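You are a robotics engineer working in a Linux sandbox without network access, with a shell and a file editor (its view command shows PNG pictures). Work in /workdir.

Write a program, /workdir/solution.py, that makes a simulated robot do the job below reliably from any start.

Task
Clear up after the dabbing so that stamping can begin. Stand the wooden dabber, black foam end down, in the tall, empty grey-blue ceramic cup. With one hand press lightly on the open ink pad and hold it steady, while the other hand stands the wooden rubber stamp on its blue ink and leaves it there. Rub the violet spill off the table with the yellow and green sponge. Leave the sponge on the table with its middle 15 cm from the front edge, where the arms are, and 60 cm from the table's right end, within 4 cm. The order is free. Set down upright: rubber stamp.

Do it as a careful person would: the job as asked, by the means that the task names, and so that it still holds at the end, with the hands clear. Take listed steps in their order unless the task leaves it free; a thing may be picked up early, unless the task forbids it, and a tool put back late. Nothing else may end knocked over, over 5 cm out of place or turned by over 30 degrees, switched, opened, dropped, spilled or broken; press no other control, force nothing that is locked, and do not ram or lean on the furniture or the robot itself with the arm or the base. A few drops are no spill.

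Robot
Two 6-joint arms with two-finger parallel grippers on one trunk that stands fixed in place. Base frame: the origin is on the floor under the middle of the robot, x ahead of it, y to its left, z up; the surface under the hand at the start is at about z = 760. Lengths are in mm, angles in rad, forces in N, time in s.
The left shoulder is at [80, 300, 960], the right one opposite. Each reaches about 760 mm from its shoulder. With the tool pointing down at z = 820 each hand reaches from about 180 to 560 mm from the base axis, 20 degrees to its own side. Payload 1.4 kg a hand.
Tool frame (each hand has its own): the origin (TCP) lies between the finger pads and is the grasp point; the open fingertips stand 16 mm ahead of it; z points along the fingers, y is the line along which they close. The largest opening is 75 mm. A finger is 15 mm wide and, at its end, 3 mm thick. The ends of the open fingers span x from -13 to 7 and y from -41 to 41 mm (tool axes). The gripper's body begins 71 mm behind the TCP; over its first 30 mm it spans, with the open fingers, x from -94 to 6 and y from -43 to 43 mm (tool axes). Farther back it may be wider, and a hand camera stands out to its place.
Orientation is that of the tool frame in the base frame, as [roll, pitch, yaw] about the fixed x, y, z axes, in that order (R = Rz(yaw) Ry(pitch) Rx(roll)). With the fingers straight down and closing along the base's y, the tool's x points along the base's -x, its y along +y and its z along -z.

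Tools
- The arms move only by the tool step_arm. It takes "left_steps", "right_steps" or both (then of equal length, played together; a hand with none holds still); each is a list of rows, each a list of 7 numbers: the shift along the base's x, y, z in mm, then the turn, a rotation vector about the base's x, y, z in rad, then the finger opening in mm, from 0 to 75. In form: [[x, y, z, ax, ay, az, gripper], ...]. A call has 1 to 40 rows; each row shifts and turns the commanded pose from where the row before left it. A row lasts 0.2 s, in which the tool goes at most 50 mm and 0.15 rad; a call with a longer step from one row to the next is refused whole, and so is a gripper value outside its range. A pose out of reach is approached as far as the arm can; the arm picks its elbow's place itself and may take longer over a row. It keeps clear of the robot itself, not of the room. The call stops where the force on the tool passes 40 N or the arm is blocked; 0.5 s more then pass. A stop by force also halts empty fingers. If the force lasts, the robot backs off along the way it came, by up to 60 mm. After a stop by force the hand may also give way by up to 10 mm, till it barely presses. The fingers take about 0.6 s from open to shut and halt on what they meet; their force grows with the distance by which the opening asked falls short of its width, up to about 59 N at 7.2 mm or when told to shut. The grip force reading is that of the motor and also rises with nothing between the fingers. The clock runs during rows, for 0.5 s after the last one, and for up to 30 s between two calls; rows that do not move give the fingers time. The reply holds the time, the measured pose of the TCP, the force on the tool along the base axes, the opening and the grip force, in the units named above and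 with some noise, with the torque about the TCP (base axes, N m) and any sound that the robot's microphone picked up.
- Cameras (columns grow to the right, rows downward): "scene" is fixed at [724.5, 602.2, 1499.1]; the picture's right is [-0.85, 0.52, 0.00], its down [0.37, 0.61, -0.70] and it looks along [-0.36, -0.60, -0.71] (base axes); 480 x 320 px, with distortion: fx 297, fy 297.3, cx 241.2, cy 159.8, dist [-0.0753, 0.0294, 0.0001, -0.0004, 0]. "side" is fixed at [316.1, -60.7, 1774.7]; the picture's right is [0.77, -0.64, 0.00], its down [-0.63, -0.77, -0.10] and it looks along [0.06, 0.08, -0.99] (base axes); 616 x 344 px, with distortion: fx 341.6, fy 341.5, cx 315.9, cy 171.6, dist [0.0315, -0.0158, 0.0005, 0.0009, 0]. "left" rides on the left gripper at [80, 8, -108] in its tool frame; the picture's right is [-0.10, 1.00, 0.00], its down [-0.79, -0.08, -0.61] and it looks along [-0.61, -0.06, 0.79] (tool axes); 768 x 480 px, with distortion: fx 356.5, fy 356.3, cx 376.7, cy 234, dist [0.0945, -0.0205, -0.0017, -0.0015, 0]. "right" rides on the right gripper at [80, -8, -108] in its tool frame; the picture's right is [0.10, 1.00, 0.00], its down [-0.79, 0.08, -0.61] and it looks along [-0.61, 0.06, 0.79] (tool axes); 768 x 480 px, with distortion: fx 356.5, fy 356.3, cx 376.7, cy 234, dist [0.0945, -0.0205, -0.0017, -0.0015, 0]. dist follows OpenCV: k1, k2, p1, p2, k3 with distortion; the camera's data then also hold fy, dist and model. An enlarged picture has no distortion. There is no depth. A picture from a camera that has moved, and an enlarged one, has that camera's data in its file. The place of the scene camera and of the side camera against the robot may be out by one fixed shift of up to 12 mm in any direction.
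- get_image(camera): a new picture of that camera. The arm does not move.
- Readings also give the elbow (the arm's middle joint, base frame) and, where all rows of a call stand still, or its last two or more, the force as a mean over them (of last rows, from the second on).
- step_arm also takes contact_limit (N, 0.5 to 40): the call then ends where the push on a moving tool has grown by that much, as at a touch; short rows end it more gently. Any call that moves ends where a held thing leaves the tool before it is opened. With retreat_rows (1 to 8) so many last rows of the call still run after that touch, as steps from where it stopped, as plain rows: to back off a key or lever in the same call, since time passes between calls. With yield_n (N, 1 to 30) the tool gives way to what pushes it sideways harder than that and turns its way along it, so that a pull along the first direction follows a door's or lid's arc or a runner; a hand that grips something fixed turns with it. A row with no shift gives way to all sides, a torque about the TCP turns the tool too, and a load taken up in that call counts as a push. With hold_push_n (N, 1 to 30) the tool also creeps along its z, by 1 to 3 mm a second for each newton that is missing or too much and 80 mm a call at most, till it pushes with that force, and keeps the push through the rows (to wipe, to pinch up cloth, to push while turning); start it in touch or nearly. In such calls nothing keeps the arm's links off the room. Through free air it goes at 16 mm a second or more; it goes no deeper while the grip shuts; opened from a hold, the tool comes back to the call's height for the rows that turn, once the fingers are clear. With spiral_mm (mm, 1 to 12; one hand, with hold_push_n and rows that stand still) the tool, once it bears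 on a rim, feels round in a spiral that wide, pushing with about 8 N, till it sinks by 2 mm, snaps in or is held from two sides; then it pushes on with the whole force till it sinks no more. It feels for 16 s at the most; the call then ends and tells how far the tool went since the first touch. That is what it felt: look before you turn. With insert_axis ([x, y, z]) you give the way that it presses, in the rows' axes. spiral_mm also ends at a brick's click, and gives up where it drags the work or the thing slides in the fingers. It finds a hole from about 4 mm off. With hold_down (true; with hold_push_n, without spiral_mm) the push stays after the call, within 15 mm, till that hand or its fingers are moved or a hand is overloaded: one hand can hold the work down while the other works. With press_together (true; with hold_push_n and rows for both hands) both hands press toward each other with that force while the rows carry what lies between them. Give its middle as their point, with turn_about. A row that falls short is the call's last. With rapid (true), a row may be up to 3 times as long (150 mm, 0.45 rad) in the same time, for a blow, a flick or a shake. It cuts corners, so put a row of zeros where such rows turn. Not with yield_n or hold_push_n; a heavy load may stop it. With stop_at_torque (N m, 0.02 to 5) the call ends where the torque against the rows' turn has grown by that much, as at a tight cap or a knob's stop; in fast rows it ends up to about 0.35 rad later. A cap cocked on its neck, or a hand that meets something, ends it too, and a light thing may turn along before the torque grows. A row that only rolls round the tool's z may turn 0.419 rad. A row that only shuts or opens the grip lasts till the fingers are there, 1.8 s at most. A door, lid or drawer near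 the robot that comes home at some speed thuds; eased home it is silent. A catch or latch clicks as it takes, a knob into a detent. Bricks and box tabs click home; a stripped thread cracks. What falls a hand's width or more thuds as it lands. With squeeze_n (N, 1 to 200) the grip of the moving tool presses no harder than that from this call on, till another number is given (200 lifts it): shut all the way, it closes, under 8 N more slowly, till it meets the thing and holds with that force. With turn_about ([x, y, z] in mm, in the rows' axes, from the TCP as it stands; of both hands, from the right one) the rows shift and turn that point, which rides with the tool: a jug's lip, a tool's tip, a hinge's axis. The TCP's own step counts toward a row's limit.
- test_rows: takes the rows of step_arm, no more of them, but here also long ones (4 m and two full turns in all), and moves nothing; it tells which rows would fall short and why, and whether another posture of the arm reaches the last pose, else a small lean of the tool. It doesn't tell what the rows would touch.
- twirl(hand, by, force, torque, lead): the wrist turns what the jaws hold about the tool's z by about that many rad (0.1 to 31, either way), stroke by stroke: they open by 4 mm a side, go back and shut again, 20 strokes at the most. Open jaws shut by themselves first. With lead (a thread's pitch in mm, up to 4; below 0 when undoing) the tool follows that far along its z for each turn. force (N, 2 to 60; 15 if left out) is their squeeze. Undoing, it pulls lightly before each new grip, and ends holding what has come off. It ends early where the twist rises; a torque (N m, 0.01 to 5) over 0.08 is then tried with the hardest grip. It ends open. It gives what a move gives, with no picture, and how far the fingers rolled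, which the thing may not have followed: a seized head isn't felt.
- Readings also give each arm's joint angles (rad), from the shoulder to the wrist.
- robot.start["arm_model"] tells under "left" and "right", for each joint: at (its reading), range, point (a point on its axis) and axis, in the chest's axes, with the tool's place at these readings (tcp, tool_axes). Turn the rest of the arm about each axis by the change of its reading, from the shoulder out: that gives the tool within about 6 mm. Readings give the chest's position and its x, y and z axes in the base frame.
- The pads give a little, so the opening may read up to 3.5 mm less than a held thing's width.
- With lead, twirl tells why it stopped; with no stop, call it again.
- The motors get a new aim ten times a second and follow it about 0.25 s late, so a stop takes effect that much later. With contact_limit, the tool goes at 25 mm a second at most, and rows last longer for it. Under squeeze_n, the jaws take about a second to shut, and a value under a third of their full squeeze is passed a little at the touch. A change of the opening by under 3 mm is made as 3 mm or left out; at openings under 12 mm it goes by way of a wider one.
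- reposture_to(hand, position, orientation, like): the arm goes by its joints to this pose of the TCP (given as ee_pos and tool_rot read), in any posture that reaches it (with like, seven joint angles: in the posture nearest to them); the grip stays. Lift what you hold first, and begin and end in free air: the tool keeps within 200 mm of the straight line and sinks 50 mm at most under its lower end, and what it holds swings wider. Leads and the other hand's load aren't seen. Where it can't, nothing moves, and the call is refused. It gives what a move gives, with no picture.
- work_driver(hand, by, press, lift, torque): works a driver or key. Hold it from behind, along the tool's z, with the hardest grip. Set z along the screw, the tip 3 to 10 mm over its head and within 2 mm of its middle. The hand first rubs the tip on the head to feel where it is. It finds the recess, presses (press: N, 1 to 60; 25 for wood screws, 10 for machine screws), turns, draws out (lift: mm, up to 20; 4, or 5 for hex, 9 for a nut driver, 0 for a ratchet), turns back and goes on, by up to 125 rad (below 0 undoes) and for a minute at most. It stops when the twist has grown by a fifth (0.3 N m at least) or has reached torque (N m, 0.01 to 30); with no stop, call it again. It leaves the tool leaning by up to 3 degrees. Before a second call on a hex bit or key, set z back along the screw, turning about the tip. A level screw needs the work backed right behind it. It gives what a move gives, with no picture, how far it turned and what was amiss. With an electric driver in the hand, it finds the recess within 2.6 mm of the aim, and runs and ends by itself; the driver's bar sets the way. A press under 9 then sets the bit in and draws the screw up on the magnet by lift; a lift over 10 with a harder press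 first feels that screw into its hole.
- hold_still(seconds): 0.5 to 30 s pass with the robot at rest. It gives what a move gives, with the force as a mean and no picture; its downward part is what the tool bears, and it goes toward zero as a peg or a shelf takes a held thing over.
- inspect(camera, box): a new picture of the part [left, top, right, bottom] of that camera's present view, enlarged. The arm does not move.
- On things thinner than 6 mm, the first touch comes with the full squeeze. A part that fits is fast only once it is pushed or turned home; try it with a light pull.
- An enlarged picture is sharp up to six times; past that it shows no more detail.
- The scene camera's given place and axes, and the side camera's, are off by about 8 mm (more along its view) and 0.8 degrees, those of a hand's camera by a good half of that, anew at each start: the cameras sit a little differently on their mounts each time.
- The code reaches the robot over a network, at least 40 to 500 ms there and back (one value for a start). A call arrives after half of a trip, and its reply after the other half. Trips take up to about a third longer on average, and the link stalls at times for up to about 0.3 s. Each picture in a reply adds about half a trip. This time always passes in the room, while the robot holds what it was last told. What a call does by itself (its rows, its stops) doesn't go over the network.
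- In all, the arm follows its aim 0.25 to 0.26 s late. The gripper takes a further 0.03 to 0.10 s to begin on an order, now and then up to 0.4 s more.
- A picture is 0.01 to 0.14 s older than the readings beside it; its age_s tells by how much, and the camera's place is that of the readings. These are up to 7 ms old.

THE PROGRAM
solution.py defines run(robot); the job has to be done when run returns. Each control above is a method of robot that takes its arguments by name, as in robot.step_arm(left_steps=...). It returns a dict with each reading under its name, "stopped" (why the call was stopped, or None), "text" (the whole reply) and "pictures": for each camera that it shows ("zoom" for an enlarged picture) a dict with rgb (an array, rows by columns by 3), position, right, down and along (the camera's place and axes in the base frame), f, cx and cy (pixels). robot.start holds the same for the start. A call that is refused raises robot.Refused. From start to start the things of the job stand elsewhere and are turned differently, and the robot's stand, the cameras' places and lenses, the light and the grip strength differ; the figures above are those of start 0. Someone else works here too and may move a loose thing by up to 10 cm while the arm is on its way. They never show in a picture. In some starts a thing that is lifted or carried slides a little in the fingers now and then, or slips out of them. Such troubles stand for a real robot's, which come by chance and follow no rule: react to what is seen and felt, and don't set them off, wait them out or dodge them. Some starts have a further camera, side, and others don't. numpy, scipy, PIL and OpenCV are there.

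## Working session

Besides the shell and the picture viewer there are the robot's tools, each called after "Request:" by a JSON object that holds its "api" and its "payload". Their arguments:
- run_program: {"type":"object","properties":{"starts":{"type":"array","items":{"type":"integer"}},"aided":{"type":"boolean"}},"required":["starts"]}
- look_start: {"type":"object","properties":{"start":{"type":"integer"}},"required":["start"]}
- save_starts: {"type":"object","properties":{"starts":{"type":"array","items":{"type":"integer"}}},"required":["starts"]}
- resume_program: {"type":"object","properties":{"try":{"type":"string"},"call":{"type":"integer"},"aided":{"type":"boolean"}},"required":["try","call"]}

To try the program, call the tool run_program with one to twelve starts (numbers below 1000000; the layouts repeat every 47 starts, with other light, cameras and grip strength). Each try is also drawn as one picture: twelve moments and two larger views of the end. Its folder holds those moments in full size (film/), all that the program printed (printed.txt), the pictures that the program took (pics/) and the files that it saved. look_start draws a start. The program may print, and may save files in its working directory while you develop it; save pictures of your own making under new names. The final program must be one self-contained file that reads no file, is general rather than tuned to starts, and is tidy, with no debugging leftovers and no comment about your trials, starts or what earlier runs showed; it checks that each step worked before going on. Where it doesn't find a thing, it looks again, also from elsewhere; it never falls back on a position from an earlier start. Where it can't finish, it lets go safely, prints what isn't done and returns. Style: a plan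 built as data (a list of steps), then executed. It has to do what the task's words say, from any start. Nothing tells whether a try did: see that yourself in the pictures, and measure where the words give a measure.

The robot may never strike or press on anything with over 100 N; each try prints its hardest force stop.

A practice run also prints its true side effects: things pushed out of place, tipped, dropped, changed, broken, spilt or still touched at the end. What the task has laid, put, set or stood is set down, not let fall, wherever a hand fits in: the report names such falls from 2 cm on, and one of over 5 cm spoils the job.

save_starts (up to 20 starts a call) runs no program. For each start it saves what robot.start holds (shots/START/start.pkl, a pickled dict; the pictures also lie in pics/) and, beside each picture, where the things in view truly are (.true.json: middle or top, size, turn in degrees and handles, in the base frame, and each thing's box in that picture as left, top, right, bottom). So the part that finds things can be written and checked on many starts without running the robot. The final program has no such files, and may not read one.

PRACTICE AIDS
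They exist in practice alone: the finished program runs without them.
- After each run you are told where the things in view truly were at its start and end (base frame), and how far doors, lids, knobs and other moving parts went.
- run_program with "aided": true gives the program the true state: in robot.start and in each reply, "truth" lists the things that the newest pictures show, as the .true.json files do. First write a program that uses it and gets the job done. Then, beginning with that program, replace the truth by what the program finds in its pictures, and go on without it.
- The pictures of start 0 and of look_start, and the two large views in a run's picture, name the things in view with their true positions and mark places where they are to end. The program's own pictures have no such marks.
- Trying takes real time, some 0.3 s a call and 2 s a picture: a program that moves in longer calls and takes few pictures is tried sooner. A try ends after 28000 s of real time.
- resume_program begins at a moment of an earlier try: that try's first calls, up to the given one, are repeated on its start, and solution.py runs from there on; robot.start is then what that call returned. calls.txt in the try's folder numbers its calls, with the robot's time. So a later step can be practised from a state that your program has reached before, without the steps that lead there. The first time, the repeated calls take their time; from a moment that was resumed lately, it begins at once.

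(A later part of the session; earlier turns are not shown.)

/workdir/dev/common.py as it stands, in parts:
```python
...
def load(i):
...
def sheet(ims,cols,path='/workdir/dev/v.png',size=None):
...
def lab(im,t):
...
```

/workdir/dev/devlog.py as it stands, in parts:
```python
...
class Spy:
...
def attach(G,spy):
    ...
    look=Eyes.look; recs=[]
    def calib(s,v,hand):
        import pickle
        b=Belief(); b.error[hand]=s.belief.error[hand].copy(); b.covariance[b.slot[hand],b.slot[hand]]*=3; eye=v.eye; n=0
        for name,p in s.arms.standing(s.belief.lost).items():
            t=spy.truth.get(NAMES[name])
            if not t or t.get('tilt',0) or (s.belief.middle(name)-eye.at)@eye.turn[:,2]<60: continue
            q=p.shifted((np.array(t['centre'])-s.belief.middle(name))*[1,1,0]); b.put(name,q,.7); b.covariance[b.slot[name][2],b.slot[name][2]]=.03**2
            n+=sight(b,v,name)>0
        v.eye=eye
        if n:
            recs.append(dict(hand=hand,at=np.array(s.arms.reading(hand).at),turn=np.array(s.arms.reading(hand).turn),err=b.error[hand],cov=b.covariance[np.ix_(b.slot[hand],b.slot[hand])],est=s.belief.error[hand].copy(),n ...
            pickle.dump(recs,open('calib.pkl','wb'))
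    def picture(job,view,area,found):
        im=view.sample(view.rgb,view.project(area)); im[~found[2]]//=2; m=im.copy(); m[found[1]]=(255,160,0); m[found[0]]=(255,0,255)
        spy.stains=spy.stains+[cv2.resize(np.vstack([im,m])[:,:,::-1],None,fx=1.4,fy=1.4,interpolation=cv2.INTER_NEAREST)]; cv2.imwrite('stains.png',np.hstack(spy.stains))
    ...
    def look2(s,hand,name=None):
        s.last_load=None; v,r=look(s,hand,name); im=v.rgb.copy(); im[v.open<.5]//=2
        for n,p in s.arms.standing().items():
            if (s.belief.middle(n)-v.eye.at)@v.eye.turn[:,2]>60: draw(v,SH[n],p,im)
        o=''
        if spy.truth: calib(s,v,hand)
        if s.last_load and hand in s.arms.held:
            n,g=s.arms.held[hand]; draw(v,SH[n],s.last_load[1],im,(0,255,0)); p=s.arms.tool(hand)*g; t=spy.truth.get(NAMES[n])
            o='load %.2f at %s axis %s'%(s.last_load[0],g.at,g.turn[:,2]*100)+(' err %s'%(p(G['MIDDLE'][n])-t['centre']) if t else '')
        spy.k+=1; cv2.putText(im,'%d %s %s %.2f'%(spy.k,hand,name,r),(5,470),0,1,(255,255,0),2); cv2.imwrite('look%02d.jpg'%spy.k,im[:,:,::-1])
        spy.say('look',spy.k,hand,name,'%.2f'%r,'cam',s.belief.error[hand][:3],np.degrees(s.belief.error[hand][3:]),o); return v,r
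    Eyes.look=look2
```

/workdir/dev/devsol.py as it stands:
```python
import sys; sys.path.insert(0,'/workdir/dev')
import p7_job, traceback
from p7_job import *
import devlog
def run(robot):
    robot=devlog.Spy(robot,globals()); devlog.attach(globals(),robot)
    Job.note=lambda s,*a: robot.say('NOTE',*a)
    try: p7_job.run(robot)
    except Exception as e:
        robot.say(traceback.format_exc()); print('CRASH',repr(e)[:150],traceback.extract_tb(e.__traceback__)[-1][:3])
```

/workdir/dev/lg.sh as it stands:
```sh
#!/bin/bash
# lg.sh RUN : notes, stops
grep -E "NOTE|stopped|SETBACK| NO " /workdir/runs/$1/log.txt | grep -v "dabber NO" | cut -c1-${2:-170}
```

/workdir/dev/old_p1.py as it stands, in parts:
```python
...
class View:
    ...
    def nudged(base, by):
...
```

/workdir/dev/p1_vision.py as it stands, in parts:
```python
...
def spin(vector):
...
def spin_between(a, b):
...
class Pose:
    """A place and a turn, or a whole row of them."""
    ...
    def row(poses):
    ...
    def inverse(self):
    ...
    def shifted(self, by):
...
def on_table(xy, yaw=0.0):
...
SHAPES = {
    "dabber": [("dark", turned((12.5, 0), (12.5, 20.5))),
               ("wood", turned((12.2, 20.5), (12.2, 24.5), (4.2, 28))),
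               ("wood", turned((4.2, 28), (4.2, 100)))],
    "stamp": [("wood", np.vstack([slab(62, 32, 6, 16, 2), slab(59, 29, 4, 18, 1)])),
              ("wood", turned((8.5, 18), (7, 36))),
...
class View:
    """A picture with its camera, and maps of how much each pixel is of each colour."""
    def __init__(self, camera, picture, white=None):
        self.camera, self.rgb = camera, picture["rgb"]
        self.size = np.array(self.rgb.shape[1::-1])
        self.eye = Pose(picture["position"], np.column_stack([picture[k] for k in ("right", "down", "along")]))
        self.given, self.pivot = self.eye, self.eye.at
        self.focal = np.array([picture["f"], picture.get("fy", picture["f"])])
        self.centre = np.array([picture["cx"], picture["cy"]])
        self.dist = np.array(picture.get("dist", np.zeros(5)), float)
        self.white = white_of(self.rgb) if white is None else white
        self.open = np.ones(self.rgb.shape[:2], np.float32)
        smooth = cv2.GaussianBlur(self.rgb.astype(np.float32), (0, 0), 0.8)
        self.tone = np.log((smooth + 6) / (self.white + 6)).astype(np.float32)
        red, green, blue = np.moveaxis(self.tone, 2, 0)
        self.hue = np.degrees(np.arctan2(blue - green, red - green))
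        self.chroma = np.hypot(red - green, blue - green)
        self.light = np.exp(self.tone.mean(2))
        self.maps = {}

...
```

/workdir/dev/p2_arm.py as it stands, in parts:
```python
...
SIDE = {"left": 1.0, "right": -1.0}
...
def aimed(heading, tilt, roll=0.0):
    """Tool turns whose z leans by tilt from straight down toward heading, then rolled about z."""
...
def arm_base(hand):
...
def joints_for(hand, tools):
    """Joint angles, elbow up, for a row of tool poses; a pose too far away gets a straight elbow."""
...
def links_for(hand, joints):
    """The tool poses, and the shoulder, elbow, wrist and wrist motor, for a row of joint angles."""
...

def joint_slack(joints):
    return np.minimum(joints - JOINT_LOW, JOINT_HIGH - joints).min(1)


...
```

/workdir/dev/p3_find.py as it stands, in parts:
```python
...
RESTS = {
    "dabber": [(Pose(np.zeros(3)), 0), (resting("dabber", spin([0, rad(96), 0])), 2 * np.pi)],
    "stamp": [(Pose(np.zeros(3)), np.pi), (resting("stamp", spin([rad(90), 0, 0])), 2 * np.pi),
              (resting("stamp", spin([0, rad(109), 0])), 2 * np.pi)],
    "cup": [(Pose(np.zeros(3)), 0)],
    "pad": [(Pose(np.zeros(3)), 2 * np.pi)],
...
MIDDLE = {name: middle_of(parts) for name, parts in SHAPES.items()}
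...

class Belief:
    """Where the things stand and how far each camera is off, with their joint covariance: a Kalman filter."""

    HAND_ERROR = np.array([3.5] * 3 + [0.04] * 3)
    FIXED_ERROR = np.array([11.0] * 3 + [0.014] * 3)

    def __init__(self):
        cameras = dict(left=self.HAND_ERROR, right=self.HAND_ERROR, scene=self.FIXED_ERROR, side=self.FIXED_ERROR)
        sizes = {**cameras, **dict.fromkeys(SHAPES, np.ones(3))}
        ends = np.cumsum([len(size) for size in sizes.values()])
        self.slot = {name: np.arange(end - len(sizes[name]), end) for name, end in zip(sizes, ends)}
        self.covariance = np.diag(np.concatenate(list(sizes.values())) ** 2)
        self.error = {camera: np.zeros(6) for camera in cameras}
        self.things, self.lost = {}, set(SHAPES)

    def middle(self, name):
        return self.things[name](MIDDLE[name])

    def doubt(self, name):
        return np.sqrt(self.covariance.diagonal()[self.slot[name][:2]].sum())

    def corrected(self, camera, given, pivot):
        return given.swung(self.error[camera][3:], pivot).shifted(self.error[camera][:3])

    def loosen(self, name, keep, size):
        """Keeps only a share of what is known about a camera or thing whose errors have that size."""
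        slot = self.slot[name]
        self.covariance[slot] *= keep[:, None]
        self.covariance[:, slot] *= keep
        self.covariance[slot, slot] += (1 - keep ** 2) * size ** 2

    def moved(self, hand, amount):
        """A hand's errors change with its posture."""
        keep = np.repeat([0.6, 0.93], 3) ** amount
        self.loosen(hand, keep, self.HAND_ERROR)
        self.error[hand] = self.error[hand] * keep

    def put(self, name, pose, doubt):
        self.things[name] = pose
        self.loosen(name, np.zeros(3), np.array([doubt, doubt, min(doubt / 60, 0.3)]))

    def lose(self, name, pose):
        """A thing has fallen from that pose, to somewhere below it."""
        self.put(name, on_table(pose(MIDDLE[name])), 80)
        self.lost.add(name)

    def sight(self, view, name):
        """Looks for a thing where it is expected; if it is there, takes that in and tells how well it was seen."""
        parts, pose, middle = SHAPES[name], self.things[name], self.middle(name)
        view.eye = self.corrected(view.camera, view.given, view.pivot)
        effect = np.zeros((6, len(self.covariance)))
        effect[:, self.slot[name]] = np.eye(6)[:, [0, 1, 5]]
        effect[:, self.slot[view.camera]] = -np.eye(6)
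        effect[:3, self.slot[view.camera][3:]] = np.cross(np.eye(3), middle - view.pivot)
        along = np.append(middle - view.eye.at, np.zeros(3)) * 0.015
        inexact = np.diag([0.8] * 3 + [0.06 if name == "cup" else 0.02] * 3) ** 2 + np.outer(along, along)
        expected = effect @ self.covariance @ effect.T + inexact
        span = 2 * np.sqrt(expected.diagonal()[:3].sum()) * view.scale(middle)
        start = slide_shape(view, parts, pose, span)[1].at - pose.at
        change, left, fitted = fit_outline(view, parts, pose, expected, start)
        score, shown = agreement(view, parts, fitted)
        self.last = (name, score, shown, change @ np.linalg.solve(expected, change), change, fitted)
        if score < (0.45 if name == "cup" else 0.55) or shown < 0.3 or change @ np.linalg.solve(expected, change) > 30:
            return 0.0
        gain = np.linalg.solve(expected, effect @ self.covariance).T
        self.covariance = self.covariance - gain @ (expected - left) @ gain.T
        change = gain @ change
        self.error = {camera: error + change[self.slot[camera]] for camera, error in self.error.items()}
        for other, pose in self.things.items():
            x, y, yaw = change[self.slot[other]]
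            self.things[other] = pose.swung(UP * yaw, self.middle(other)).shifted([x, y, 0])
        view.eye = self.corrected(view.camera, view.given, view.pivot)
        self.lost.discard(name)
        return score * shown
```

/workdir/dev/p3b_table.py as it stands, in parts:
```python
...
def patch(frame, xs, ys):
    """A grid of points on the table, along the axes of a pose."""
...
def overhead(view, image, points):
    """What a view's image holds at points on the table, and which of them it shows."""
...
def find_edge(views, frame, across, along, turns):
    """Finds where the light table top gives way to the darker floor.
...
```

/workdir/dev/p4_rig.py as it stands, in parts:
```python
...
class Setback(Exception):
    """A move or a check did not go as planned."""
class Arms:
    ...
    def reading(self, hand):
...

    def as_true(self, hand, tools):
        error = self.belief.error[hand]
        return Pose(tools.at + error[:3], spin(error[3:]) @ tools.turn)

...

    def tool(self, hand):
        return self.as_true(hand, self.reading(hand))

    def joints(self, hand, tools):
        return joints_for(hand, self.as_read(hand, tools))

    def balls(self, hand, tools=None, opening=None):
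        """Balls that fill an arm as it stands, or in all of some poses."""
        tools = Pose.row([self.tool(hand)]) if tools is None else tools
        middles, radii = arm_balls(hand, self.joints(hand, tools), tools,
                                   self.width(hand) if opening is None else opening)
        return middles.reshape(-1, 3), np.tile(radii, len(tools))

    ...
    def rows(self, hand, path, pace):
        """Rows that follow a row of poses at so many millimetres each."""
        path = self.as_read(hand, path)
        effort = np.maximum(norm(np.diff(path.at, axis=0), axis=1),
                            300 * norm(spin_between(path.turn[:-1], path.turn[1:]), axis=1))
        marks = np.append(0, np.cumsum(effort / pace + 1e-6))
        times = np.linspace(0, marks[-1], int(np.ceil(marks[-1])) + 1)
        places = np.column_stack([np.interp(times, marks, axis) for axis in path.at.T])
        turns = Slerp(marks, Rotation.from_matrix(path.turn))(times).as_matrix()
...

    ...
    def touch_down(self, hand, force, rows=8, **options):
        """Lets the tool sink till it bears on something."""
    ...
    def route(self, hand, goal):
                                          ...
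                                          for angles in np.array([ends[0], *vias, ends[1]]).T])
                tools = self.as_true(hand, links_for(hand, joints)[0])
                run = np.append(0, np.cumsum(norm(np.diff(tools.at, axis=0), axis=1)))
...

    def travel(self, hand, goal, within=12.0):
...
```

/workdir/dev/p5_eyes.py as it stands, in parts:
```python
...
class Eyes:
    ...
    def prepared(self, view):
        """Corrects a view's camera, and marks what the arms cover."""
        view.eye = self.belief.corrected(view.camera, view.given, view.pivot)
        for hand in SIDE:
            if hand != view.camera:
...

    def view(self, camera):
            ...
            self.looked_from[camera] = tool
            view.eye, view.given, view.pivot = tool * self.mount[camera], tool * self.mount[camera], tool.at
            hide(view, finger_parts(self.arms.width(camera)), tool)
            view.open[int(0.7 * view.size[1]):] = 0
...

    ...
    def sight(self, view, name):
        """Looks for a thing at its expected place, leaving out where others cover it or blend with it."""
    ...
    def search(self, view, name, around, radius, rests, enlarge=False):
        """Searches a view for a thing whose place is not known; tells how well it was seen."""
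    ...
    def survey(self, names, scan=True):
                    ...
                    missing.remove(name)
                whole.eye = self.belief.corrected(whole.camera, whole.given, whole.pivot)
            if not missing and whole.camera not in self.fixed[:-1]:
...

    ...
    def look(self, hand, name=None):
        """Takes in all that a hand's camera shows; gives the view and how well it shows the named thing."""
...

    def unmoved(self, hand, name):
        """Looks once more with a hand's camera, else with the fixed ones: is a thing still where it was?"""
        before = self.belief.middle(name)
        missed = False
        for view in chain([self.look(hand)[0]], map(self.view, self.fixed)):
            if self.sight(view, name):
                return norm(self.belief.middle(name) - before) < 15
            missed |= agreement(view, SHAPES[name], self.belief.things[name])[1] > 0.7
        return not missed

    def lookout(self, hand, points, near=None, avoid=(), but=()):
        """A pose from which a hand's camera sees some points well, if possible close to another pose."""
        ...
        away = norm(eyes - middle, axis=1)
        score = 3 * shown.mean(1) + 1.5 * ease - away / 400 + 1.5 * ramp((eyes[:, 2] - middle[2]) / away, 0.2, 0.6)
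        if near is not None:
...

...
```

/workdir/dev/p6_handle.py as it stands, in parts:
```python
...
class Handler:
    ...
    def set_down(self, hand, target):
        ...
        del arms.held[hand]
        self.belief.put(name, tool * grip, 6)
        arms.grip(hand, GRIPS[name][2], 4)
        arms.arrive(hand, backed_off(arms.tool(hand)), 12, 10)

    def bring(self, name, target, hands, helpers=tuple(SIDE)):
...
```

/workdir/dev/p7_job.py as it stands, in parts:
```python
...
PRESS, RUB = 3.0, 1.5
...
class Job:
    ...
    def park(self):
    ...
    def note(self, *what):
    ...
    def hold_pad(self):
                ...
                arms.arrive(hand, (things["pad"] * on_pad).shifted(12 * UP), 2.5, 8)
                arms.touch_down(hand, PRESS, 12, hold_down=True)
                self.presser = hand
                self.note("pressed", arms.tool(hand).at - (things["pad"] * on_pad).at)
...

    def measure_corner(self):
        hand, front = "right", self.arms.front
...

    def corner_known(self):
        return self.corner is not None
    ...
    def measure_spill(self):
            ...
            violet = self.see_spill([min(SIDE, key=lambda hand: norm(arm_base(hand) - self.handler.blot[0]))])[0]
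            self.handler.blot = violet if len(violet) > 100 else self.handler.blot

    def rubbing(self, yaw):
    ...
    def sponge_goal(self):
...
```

```bash
cd /workdir/dev; python3 - <<'E'
def sub(f,a,b,n=1):
    s=open(f).read(); assert s.count(a)>=1,(f,a); open(f,'w').write(s.replace(a,b,n))
sub('p1_vision.py',"        self.given, self.pivot = self.eye, self.eye.at\n","        self.carrier, self.mount = self.eye, Pose(np.zeros(3))\n")
sub('p2_arm.py','''def joint_slack(joints):''','''def nudged(hand, tools, offsets):
    """Where a tool pose, or a row of them, gets to if the joints turn a little further."""
    joints = joints_for(hand, Pose.row([tools]))
    moved = links_for(hand, joints + offsets)[0] * links_for(hand, joints)[0].inverse() * tools
    return moved[0] if tools.at.ndim == offsets.ndim == 1 else moved


def leverage(hand, tool):
    """How the turn of each joint shifts and turns the tool."""
    moved = nudged(hand, tool, 1e-4 * np.eye(6))
    return np.hstack([moved.at - tool.at, spin_between(tool.turn, moved.turn)]).T / 1e-4


def joint_slack(joints):''')
s=open('p3_find.py').read()
a=s.index('class Belief'); b=s.index('    def put(')
s=s[:a]+'''class Belief:
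    """Where the things stand and how far each camera is off, with their joint covariance: a Kalman filter.

    A camera is off by a shift and a turn. For a hand these change from pose to pose, and come on top of
    what the lasting offsets of its six joints bring about.
    """

    FIXED_ERROR = np.array([11.0] * 3 + [0.014] * 3)
    HAND_ERROR = np.array([2.5] * 3 + [0.009] * 3 + [0.022, 0.03, 0.036, 0.048, 0.048, 0.032])

    def __init__(self):
        cameras = dict(left=self.HAND_ERROR, right=self.HAND_ERROR, scene=self.FIXED_ERROR, side=self.FIXED_ERROR)
        sizes = {**cameras, **dict.fromkeys(SHAPES, np.ones(3))}
        ends = np.cumsum([len(size) for size in sizes.values()])
        self.slot = {name: np.arange(end - len(sizes[name]), end) for name, end in zip(sizes, ends)}
        self.covariance = np.diag(np.concatenate(list(sizes.values())) ** 2)
        self.error = {camera: np.zeros(len(size)) for camera, size in cameras.items()}
        self.things, self.lost = {}, set(SHAPES)
        for hand in SIDE:
            # The offsets all but cancel at the fingertips in the middle of the arm's range.
            effect = np.zeros((3, len(self.covariance)))
            effect[:, self.slot[hand][6:]] = leverage(hand, Pose([430, 250 * SIDE[hand], 820], aimed(0, 0)))[:3]
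            shared = effect @ self.covariance
            self.covariance -= shared.T @ np.linalg.solve(shared @ effect.T + 16 * np.eye(3), shared)

    def middle(self, name):
        return self.things[name](MIDDLE[name])

    def doubt(self, name):
        return np.sqrt(self.covariance.diagonal()[self.slot[name][:2]].sum())

    def as_true(self, camera, poses):
        """The true poses of a fixed camera or of a hand's tool, from those that are read."""
        error = self.error[camera]
        poses = nudged(camera, poses, error[6:]) if camera in SIDE else poses
        return Pose(poses.at + error[:3], spin(error[3:6]) @ poses.turn)

    def as_read(self, hand, tools):
        error = self.error[hand]
        return nudged(hand, Pose(tools.at - error[:3], spin(-error[3:6]) @ tools.turn), -error[6:])

    def correct(self, view):
        view.eye = self.as_true(view.camera, view.carrier) * view.mount

    def loosen(self, name, keep, size):
        """Keeps only a share of what is known about a camera or thing whose errors have that size."""
        slot = self.slot[name]
        self.covariance[slot] *= keep[:, None]
        self.covariance[:, slot] *= keep
        self.covariance[slot, slot] += (1 - keep ** 2) * size ** 2

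    def moved(self, hand, amount):
        keep = np.repeat([0.5, 0.998], 6) ** amount
        self.loosen(hand, keep, self.HAND_ERROR)
        self.error[hand] = self.error[hand] * keep

'''+s[b:]
s=s.replace("view.eye = self.corrected(view.camera, view.given, view.pivot)","self.correct(view)")
s=s.replace('''        effect[:, self.slot[view.camera]] = -np.eye(6)
        effect[:3, self.slot[view.camera][3:]] = np.cross(np.eye(3), middle - view.pivot)
''','''        swing = -np.eye(6)
        swing[:3, 3:] = np.cross(np.eye(3), middle - view.carrier.at)
        effect[:, self.slot[view.camera][:6]] = swing
        if view.camera in SIDE:
            effect[:, self.slot[view.camera][6:]] = swing @ leverage(view.camera, view.carrier)
''')
open('p3_find.py','w').write(s)
s=open('p4_rig.py').read()
a=s.index('    def as_true('); b=s.index('    def balls(')
s=s[:a]+'''    def tool(self, hand):
        return self.belief.as_true(hand, self.reading(hand))

    def joints(self, hand, tools):
        return joints_for(hand, tools) - self.belief.error[hand][6:]

'''+s[b:]
s=s.replace("path = self.as_read(hand, path)","path = self.belief.as_read(hand, path)")
s=s.replace("tools = self.as_true(hand, links_for(hand, joints)[0])","tools = links_for(hand, joints + self.belief.error[hand][6:])[0]")
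open('p4_rig.py','w').write(s)
sub('p5_eyes.py',"        view.eye = self.belief.corrected(view.camera, view.given, view.pivot)\n","        self.belief.correct(view)\n")
sub('p5_eyes.py',"whole.eye = self.belief.corrected(whole.camera, whole.given, whole.pivot)","self.belief.correct(whole)")
sub('p5_eyes.py',"""            view.eye, view.given, view.pivot = tool * self.mount[camera], tool * self.mount[camera], tool.at
""","""            view.eye, view.carrier, view.mount = tool * self.mount[camera], tool, self.mount[camera]
""")
s=open('devlog.py').read()
a=s.index('    def calib('); b=s.index('    def picture(')
s=s[:a]+s[b:]
s=s.replace("        if spy.truth: calib(s,v,hand)\n","").replace("np.degrees(s.belief.error[hand][3:])","np.degrees(s.belief.error[hand][6:])")
open('devlog.py','w').write(s)
E
sed -n '/look 11 /,/look 17 /p' ../runs/014_start7/log.txt | grep -E "sight|look" | cut -c1-190 | head -14; python3 looks.py 014_start7 9 12 13 18
```

```text
  82.9 #58 look 11 left stamp 0.72 cam [-0.8 -1.3  3.1] [-0.6 -1.2 -0.8] 
  99.9 #70     sight left pad OK [0.93, 0.57, 16.58] [ 9.  11.5  4.6] err [-9.5 -7.   0. ] tilt 0
  99.9 #70 look 12 left pad 0.53 cam [-5.7 -6.8 -0.8] [-0.9  0.5 -1.6] load 0.87 at [50.5  0.7 32.6] axis [-86.8  -0.9 -49.7] err [-0.8 -8.8 -1.6]
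 105.1 #74 look 13 left None 0.00 cam [-3.5 -4.2 -0.5] [-0.9  0.4 -1.5] load 0.85 at [50.3  0.8 33. ] axis [-86.7  -1.5 -49.8] err [  1.8 -11.2   0.2]
 105.1 #74     sight left pad NO [0.0, 0.0, 7.59] [ 8.7 -5.8 -1.5] err [-9.5 -7.   0. ] tilt 0
 105.1 #75     sight scene pad NO [0.38, 0.81, 27.89] [18.9 17.5 32.1] err [-9.5 -7.   0. ] tilt 0
 105.1 #76     sight side pad NO [0.17, 0.47, 17.43] [ 3.1  0.2 12.5] err [-9.5 -7.   0. ] tilt 0
 109.1 #78     sight left pad OK [0.97, 0.51, 5.08] [4.9 5.6 1.3] err [-8.6 -6.3  0. ] tilt 0
 109.1 #78 look 14 left pad 0.50 cam [-6.1 -6.1 -1.4] [-1.1  0.6 -1.3] load 0.86 at [50.4  0.9 32.8] axis [-86.8  -1.3 -49.6] err [-0.9 -9.4 -3.1]
 113.2 #81 look 15 left None 0.00 cam [-3.9 -3.8 -0.9] [-1.1  0.6 -1.3] load 0.85 at [50.2  1.1 33. ] axis [-86.5  -1.9 -50.2] err [  0.4 -11.3  -0. ]
 113.2 #81     sight left pad NO [0.0, 0.0, 8.05] [ 7.8 -7.4 -1.8] err [-8.6 -6.3  0. ] tilt 0
 113.2 #82     sight scene pad NO [0.38, 0.8, 27.89] [19.5 18.  33.5] err [-8.6 -6.3  0. ] tilt 0
 113.2 #83     sight side pad NO [0.14, 0.49, 17.52] [ 3.   0.2 13.2] err [-8.6 -6.3  0. ] tilt 0
 117.5 #85     sight left pad OK [0.9, 0.51, 5.45] [4.8 5.6 0.1] err [-7.8 -5.4  0. ] tilt 0
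```

View /workdir/dev/v.png

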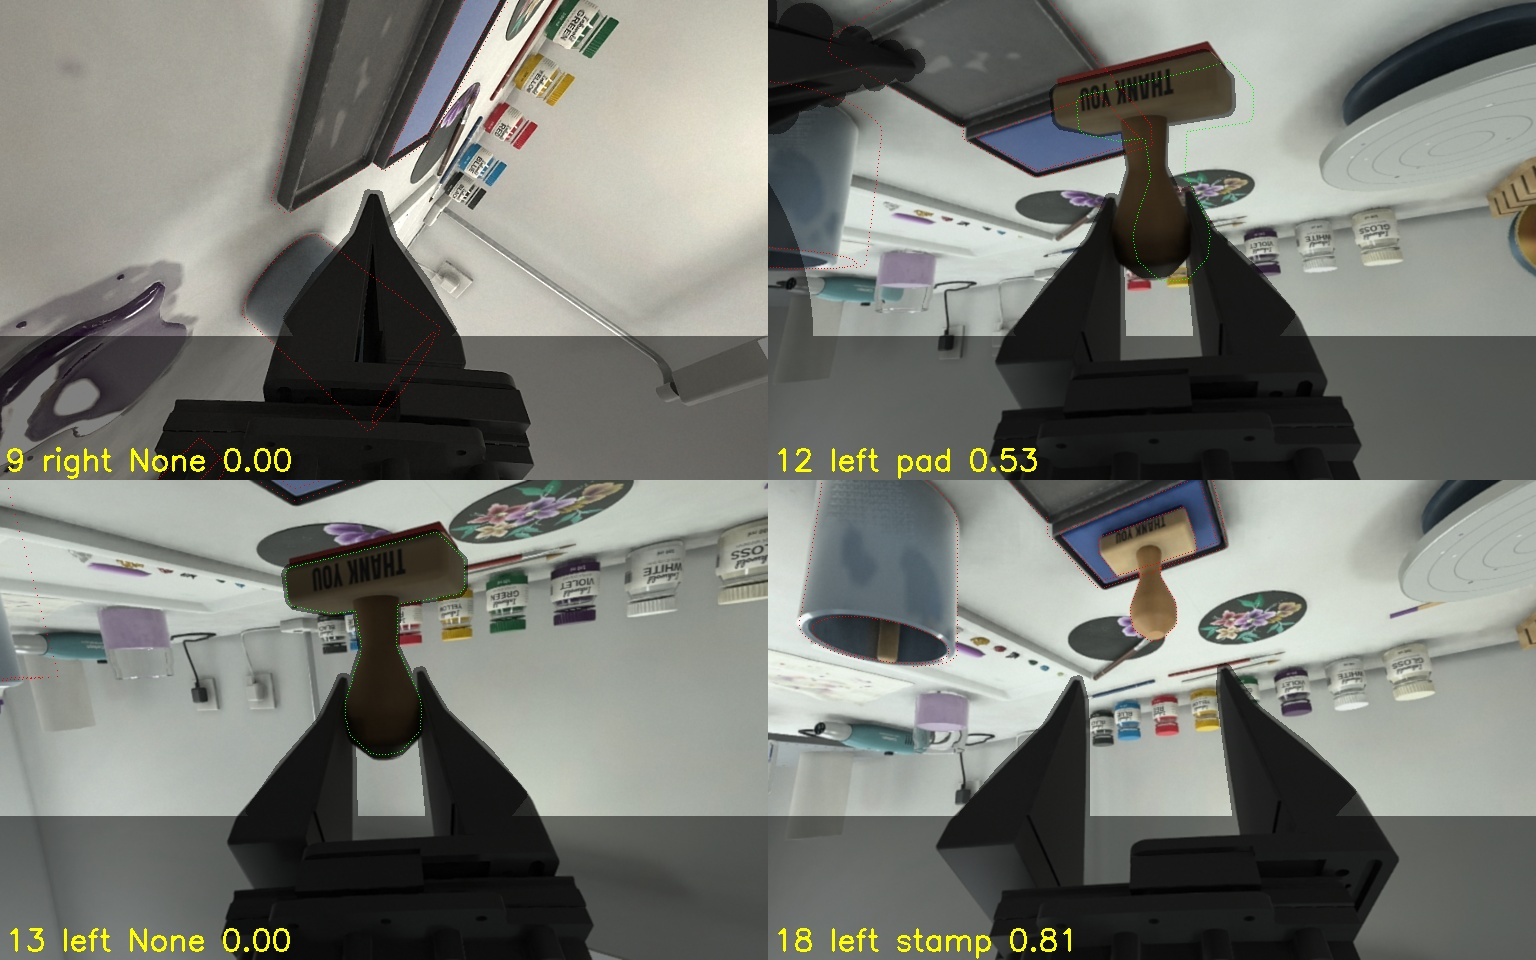

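```bash
cd /workdir/dev; ls ../runs/014_start7/pics | grep png | tr '\n' ' '; python3 - <<'E'
from dv import *
from p3b_table import *
ims=[]
for f in sorted(glob.glob('../runs/014_start7/pics/*.png')):
    if 'zoom' in f: continue
    j=json.load(open(f[:-3]+'json')); j['rgb']=cv2.imread(f)[:,:,::-1].copy()
    for k in('position','right','down','along'): j[k]=np.array(j[k])
    v=View('x',j); A=patch(on_table([502,-50]),np.arange(-100,100,1.),np.arange(-100,100,1.)); im,seen=overhead(v,v.rgb,A)
    if seen.mean()>.5: im[~seen]=0; ims.append(lab(im,os.path.basename(f)[:-4]))
sheet(ims,7)
E
```

```text
000_left.png 000_right.png 000_scene.png 000_side.png 006_scene.png 007_zoom.png 008_zoom.png 009_zoom.png 010_zoom.png 011_zoom.png 012_side.png 013_left.png 014_right.png 015_scene.png 016_side.png 019_right.png 022_right.png 031_right.png 036_right.png 037_scene.png 049_right.png 054_right.png 057_right.png 064_left.png 070_left.png 085_left.png 089_left.png 091_scene.png 092_side.png 094_left.png 098_left.png 099_scene.png 100_side.png 102_left.png 105_left.png 106_scene.png 107_side.png 121_left.png 125_right.png 127_scene.png 128_zoom.png 
```

View /workdir/dev/v.png

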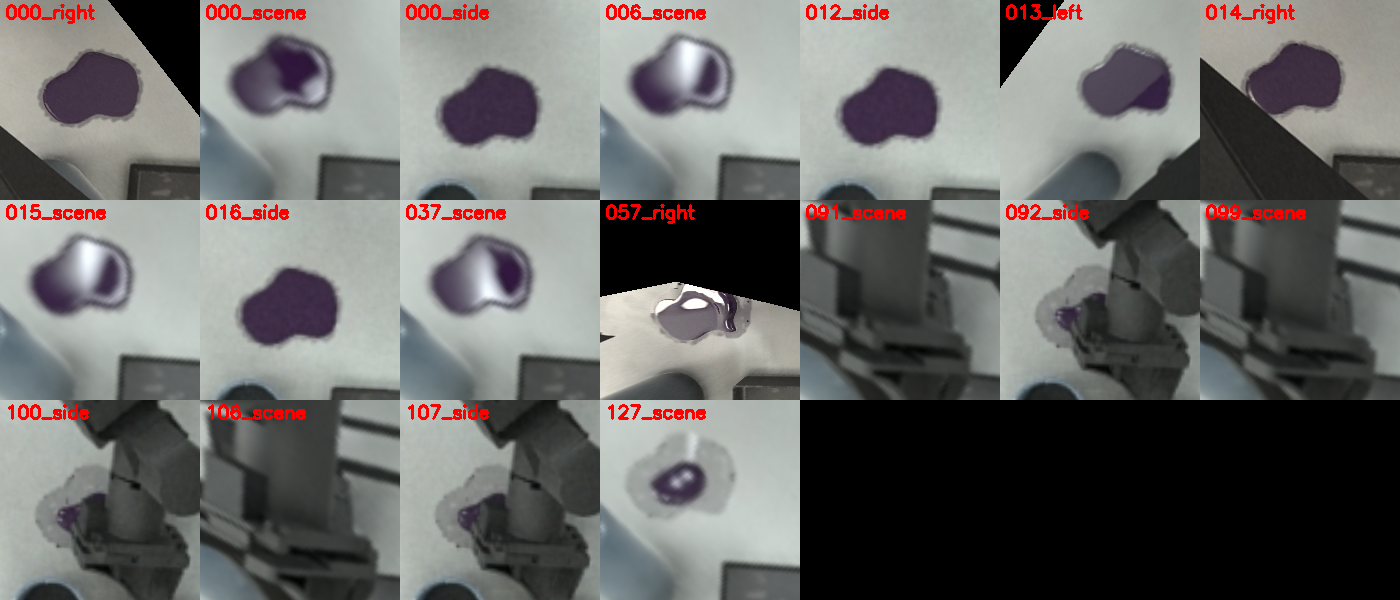

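```bash
cd /workdir/dev; python3 - <<'E'
def sub(f,a,b,n=1):
    s=open(f).read(); assert s.count(a)>=1,(f,a); open(f,'w').write(s.replace(a,b,n))
s=open('p5_eyes.py').read()
a=s.index('    def unmoved('); b=s.index('    def lookout(')
s=s[:a]+'''    def unmoved(self, hand, name):
        """Looks once more with a hand's camera, else with the fixed ones: is a thing still where it was?"""
        before = self.belief.middle(name)
        for view in chain([self.look(hand)[0]], map(self.view, self.fixed)):
            if self.sight(view, name) or self.search(view, name, before * FLAT + TABLE_Z * UP, 145, RESTS[name],
                                                     view.camera != hand):
                break
        return norm(self.belief.middle(name) - before) < 15

'''+s[b:]
s=s.replace("def lookout(self, hand, points, near=None, avoid=(), but=()):","def lookout(self, hand, points, near=None, avoid=(), but=(), steep=0.6):")
s=s.replace("/ away, 0.2, 0.6)","/ away, steep - 0.4, steep)")
open('p5_eyes.py','w').write(s)
sub('p6_handle.py','''        self.belief.put(name, tool * grip, 6)
''','''        self.belief.put(name, tool * grip, 6)
        if target.support == "cup":
            self.belief.put("cup", self.belief.things["cup"], 5)
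''')
sub('p7_job.py','''                arms.touch_down(hand, PRESS, 12, hold_down=True)
''','''                above = arms.tool(hand).at
                arms.touch_down(hand, PRESS, 12, hold_down=True)
                self.belief.put("pad", things["pad"].shifted(0.7 * (arms.tool(hand).at - above) * FLAT), 5)
''')
s=open('p7_job.py').read()
a=s.index('    def measure_corner('); b=s.index('    def corner_known(')
s=s[:a]+'''    def find_end(self, view, corner, span):
        """How much of the table's right end a view shows, and how far it lies to the left of a guessed corner."""
        length, end = find_edge([view], corner * Pose([0, 0, 0], spin(UP * np.pi / 2)), np.arange(-span, span, 3.0),
                                np.arange(-450 if view.camera in self.eyes.fixed else -200, -10, 6.0),
                                rad(np.arange(-6, 7, 1.0)))
        self.note("end", view.camera, length, corner.inverse()(end([0, -70, 0]))[1], end([0, -70, 0]))
        return length, corner.inverse()(end([0, -70, 0]))[1]

    def measure_corner(self):
        """Measures the front edge anew, and the right end with the right hand and whichever fixed camera shows it."""
        arms, hand = self.arms, "right"
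        self.park()
        views = [self.eyes.view(camera) for camera in self.eyes.fixed]
        length, front = find_edge(views, arms.front, np.arange(-60, 60, 2.0), np.arange(-800, 600, 10.0),
                                  rad(np.arange(-4, 4, 0.2)))
        arms.front = front if length > 300 else arms.front
        corner = arms.front * Pose([0, arms.front.inverse()(arm_base(hand))[1] - 480, 0])
        self.note("front", length, arms.front.at, np.degrees(arms.front.yaw))
        arms.opening[hand], tried, measures = 75.0, [], []
        with suppress(Setback):
            while len(tried) < 6 and len(measures) < 2:
                points = patch(corner, [30, 90], [-20, 20]).reshape(-1, 3)
                tried.append(self.eyes.lookout(hand, points, avoid=tried[len(tried) - len(measures):], steep=0.9))
                arms.travel(hand, tried[-1])
                length, shift = self.find_end(self.eyes.look(hand)[0], corner, 350)
                if length > 35 and abs(shift) < 50:
                    measures.append((shift, 1))
                else:
                    corner, measures = corner * Pose([0, shift if length > 35 else -150, 0]), []
        span = 110 if measures else 450
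        for view in views:
            length, shift = self.find_end(view, corner, span)
            measures += [(shift, 5)] * int(length > 140)
        if not measures:
            raise Setback("the table's right end is not seen")
        shifts, weights = zip(*measures)
        self.corner = corner * Pose([0, np.average(shifts, weights=weights), 0])
        self.note("corner", self.corner.at, "goal", self.sponge_goal())

'''+s[b:]
s=s.replace("            self.handler.blot = violet if len(violet) > 100 else self.handler.blot\n","            self.handler.blot = np.vstack([self.handler.blot, violet])\n")
open('p7_job.py','w').write(s)
E
cat t12.py | head -20; cp devsol.py ../solution.py
```

```text
from dv import *
from p3_find import *
import time,sys
np.set_printoptions(linewidth=200,suppress=True,precision=1)
stats={}
for run in('007_start1','007_start9','007_start31'):
    L=pickle.load(open(f'/workdir/runs/{run}/log.pkl','rb')); i=int(run.split('start')[1]); s,T=load(i)
    mount={h:measure_mount(View(h,s['pictures'][h]),tcp(s,h),s[h+'_grip_width']) for h in SIDE}
    B=Belief(); inv={v:k for k,v in NAMES.items()}; last={}; cam=None; nw=0
    def errs(tr):
        o=''
        for n in B.things:
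            t=[x for x in tr if x['name']==NAMES[n]]
            if t and 'centre' in t[0]: o+=' %s%s'%(n[:2],(B.things[n].at-truepose(t[0]).at)[:2].round().astype(int))
        return o
    for tag,r,pic,tr in L:
        if tag=='whole': cam=('scene','side')[nw]; nw+=1; whole=View(cam,pic); T0=tr; continue
        if tag in inv:
            if cam=='side' and len(sys.argv)>1: continue
            n=inv[tag]
```

Request:
{"api": "run_program", "payload": {"starts": [0], "aided": true}}

```text
start 0: the program ran to its end; ended at 291 s after 189 calls; force stops 0; side effects: none; picture: runs/016_start0/film.png
truly, at the start (base frame, mm): varnish dabber middle [439.0, 257.0, 810.0], turned -12.0 degrees; brush pot middle [576.0, -99.0, 807.0], turned 2.0 degrees; rubber stamp middle [593.0, 351.0, 799.0], turned 142.0 degrees; ink pad middle [640.0, 63.0, 768.0], turned 167.0 degrees; ink pad top [648.0, 98.0, 774.0], turned 167.0 degrees; sponge middle [442.0, -217.0, 776.0]; craft table top [738.0, -50.0, 760.0], turned -90.0 degrees; paint rag middle [687.0, -466.0, 761.0], its own corners [[606.0, -399.0, 761.0], [625.0, -546.0, 763.0], [767.0, -531.0, 767.0], [754.0, -386.0, 762.0]], 100% lying open; yellow wide brush middle [710.0, 409.0, 765.0], turned 3.0 degrees; turntable plate middle [750.0, 280.0, 801.0], turned to -0.0 degrees (shut 0.0, open 360.0); paint palette middle [744.0, -247.0, 765.0], turned -89.0 degrees; painting turntable middle [750.0, 280.0, 776.0], turned -90.0 degrees; old silver disc middle [690.0, 530.0, 761.0], turned -78.0 degrees; rinse jar middle [820.0, -415.0, 805.0], turned -90.0 degrees
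truly, at the end (base frame, mm): varnish dabber middle [579.0, -91.0, 816.0], turned -16.0 degrees; brush pot middle [575.0, -99.0, 807.0], turned 3.0 degrees; rubber stamp middle [649.0, 102.0, 813.0], turned 167.0 degrees; ink pad middle [646.0, 66.0, 768.0], turned 167.0 degrees; ink pad top [654.0, 101.0, 774.0], turned 167.0 degrees; sponge middle [490.0, -243.0, 776.0]; craft table top [738.0, -50.0, 760.0], turned -90.0 degrees
truly, parts that move: turntable plate turns from 0 (shut) to 360 (open) degrees: -0 at the start, -0 to -0 on the way, -0 at the end; brown flat brush bristles turns from 0 (shut) to 65 (open) degrees: 0.2 at the start, 0.2 to 0.2 on the way, 0.2 at the end; yellow wide brush bristles turns from 0 (shut) to 65 (open) degrees: 0.3 at the start, 0.3 to 0.3 on the way, 0.3 at the end; red liner brush bristles turns from 0 (shut) to 65 (open) degrees: 0.8 at the start, 0.8 to 0.8 on the way, 0.8 at the end
```

```bash
cd /workdir/dev; ./lg.sh 016_start0 150; grep " look " ../runs/016_start0/log.txt | cut -c1-110 | awk 'NR%3==0'
```

```text
   0.0 #0 NOTE STEP find the things
   7.0 #15 NOTE STEP stand the dabber in the cup
  40.7 #34     sight right cup NO [0.0, 0.0, 0.0] [0. 0. 0.] err [1.4 4.  0.5] tilt 0
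  54.4 #44 NOTE wood in cup 154.98676655913553
  54.4 #44 NOTE STEP stand the stamp on the held pad
  57.8 #45 NOTE press right 1.5539574013455821 True [39.2 32.5 15.4]
  75.9 #56 NOTE moved ink pad [2. 2. 0.]
  75.9 #56 NOTE pressed [0.  0.9 5.6]
  80.3 #57 NOTE moved ink pad [6. 3. 0.]
 100.9 #73     sight left pad NO [0.0, 0.0, 2.25] [3.2 2.7 1.4] err [-2.  -1.5  0. ] tilt 0
 100.9 #73     sight left pad NO [0.0, 0.0, 5.27] [-33.9  19.8   2.2] err [ 34.  -17.7   0. ] tilt 0
 106.7 #78 NOTE hold 31.08075758461098 20.13515296486875 7.378711736167816 [-3.6, -2.4, 3.9]
 114.9 #83 NOTE moved ink pad [-6. -5.  0.]
 123.9 #87 NOTE stamp [5.3 1.7 0. ] -4.304176168803854
 123.9 #87 NOTE STEP measure the table's right front corner
 127.6 #90 NOTE front 1362.5772819519043 [338.   -2.8 760. ] 2.6181156077431633e-15
 131.7 #92 NOTE end right 102.02920188903809 -83.50464635446713 [ 411.  -863.5  760. ]
 134.6 #95 NOTE end right 122.28852424621581 -4.3255193410304855 [ 408.3 -867.8  760. ]
 139.9 #98 NOTE end right 131.6712049484253 1.6662578674969382 [ 408.  -861.8  760. ]
 139.9 #98 NOTE end scene 313.98183517456056 26.217860829519623 [ 407.6 -837.3  760. ]
 139.9 #98 NOTE end side 49.99375991821289 40.53084079264602 [ 409.5 -823.   760. ]
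 139.9 #98 NOTE corner [ 338.  -845.2  760. ] goal [ 488.  -245.2  760. ]
 139.9 #98 NOTE STEP rub the spill off
 145.1 #101 NOTE stains scene [1660, 1628, 49512]
 145.1 #103 NOTE stains side [1600, 1880, 46116]
 148.8 #105 NOTE stains right [1488, 1916, 42460]
 166.3 #115   r 5 [0. 0. 0.] -> [ 436.8 -211.8  784.7] F [0.  0.  0.8] w 39.2 9.7 {'squeeze_n': 35} stopped in row 5 (right hand): the held thing left
 167.7 #117 NOTE rub [0.  0.  0.  0.  0.  0.  0.  0.  0.  0.  0.  0.  0.  0.  0.  0.  0.  0.  0.  0.6 1.  1.  0.  0. ]
 268.9 #178 NOTE stains scene [0, 20, 50376]
 268.9 #180 NOTE stains side [0, 588, 45856]
 274.2 #182 NOTE stains left [0, 0, 41100]
 281.8 #185 NOTE stains right [0, 0, 42904]
 284.8 #186 NOTE left 0 0
 284.8 #186 NOTE STEP leave the sponge at its place
 288.0 #188 NOTE sponge [-2.9  2.8 16. ] [ 488.  -245.2  760. ]
  16.4 #17 look 3 right dabber 1.00 cam [ 0.7 -0.3 -1. ] [-0.2  1.6 -1.3  2.  -0.2 -1.2] 
  40.7 #34 look 6 right None 0.00 cam [-0.1  0.1  0.5] [-0.3  1.9 -1.8  2.5  0.1 -1.6] load 0.98 at [77.3 -0. 
  67.9 #50 look 9 right None 0.00 cam [2.2 0.1 2. ] [-0.4  1.7 -1.9  2.6  0.3 -1.6] 
  96.1 #70 look 12 left pad 0.81 cam [-1.9 -0.4 -0.9] [ 0.1 -0.5  0.4 -0.4 -0.6  2.3] load 0.93 at [36.7 -0.2 
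 131.7 #92 look 15 right None 0.00 cam [ 0.9 -0.2  1.1] [-0.6  1.7 -2.   2.8  0.1 -1.3] 
 148.8 #105 look 18 right None 0.00 cam [-0.5 -0.4 -1.3] [-0.6  1.4 -1.3  1.9 -0.1 -0.9] 
 167.7 #117 look 21 right None 0.00 cam [0.2 2.3 0.3] [-0.6  1.1 -1.2  1.8  0.2 -0.7] load 0.57 at [-6.2  0.1 
 274.2 #182 look 24 left None 0.00 cam [-1.2  0.6 -1.3] [ 0.2 -0.5  0.6 -0.5 -1.   2.9] 
```

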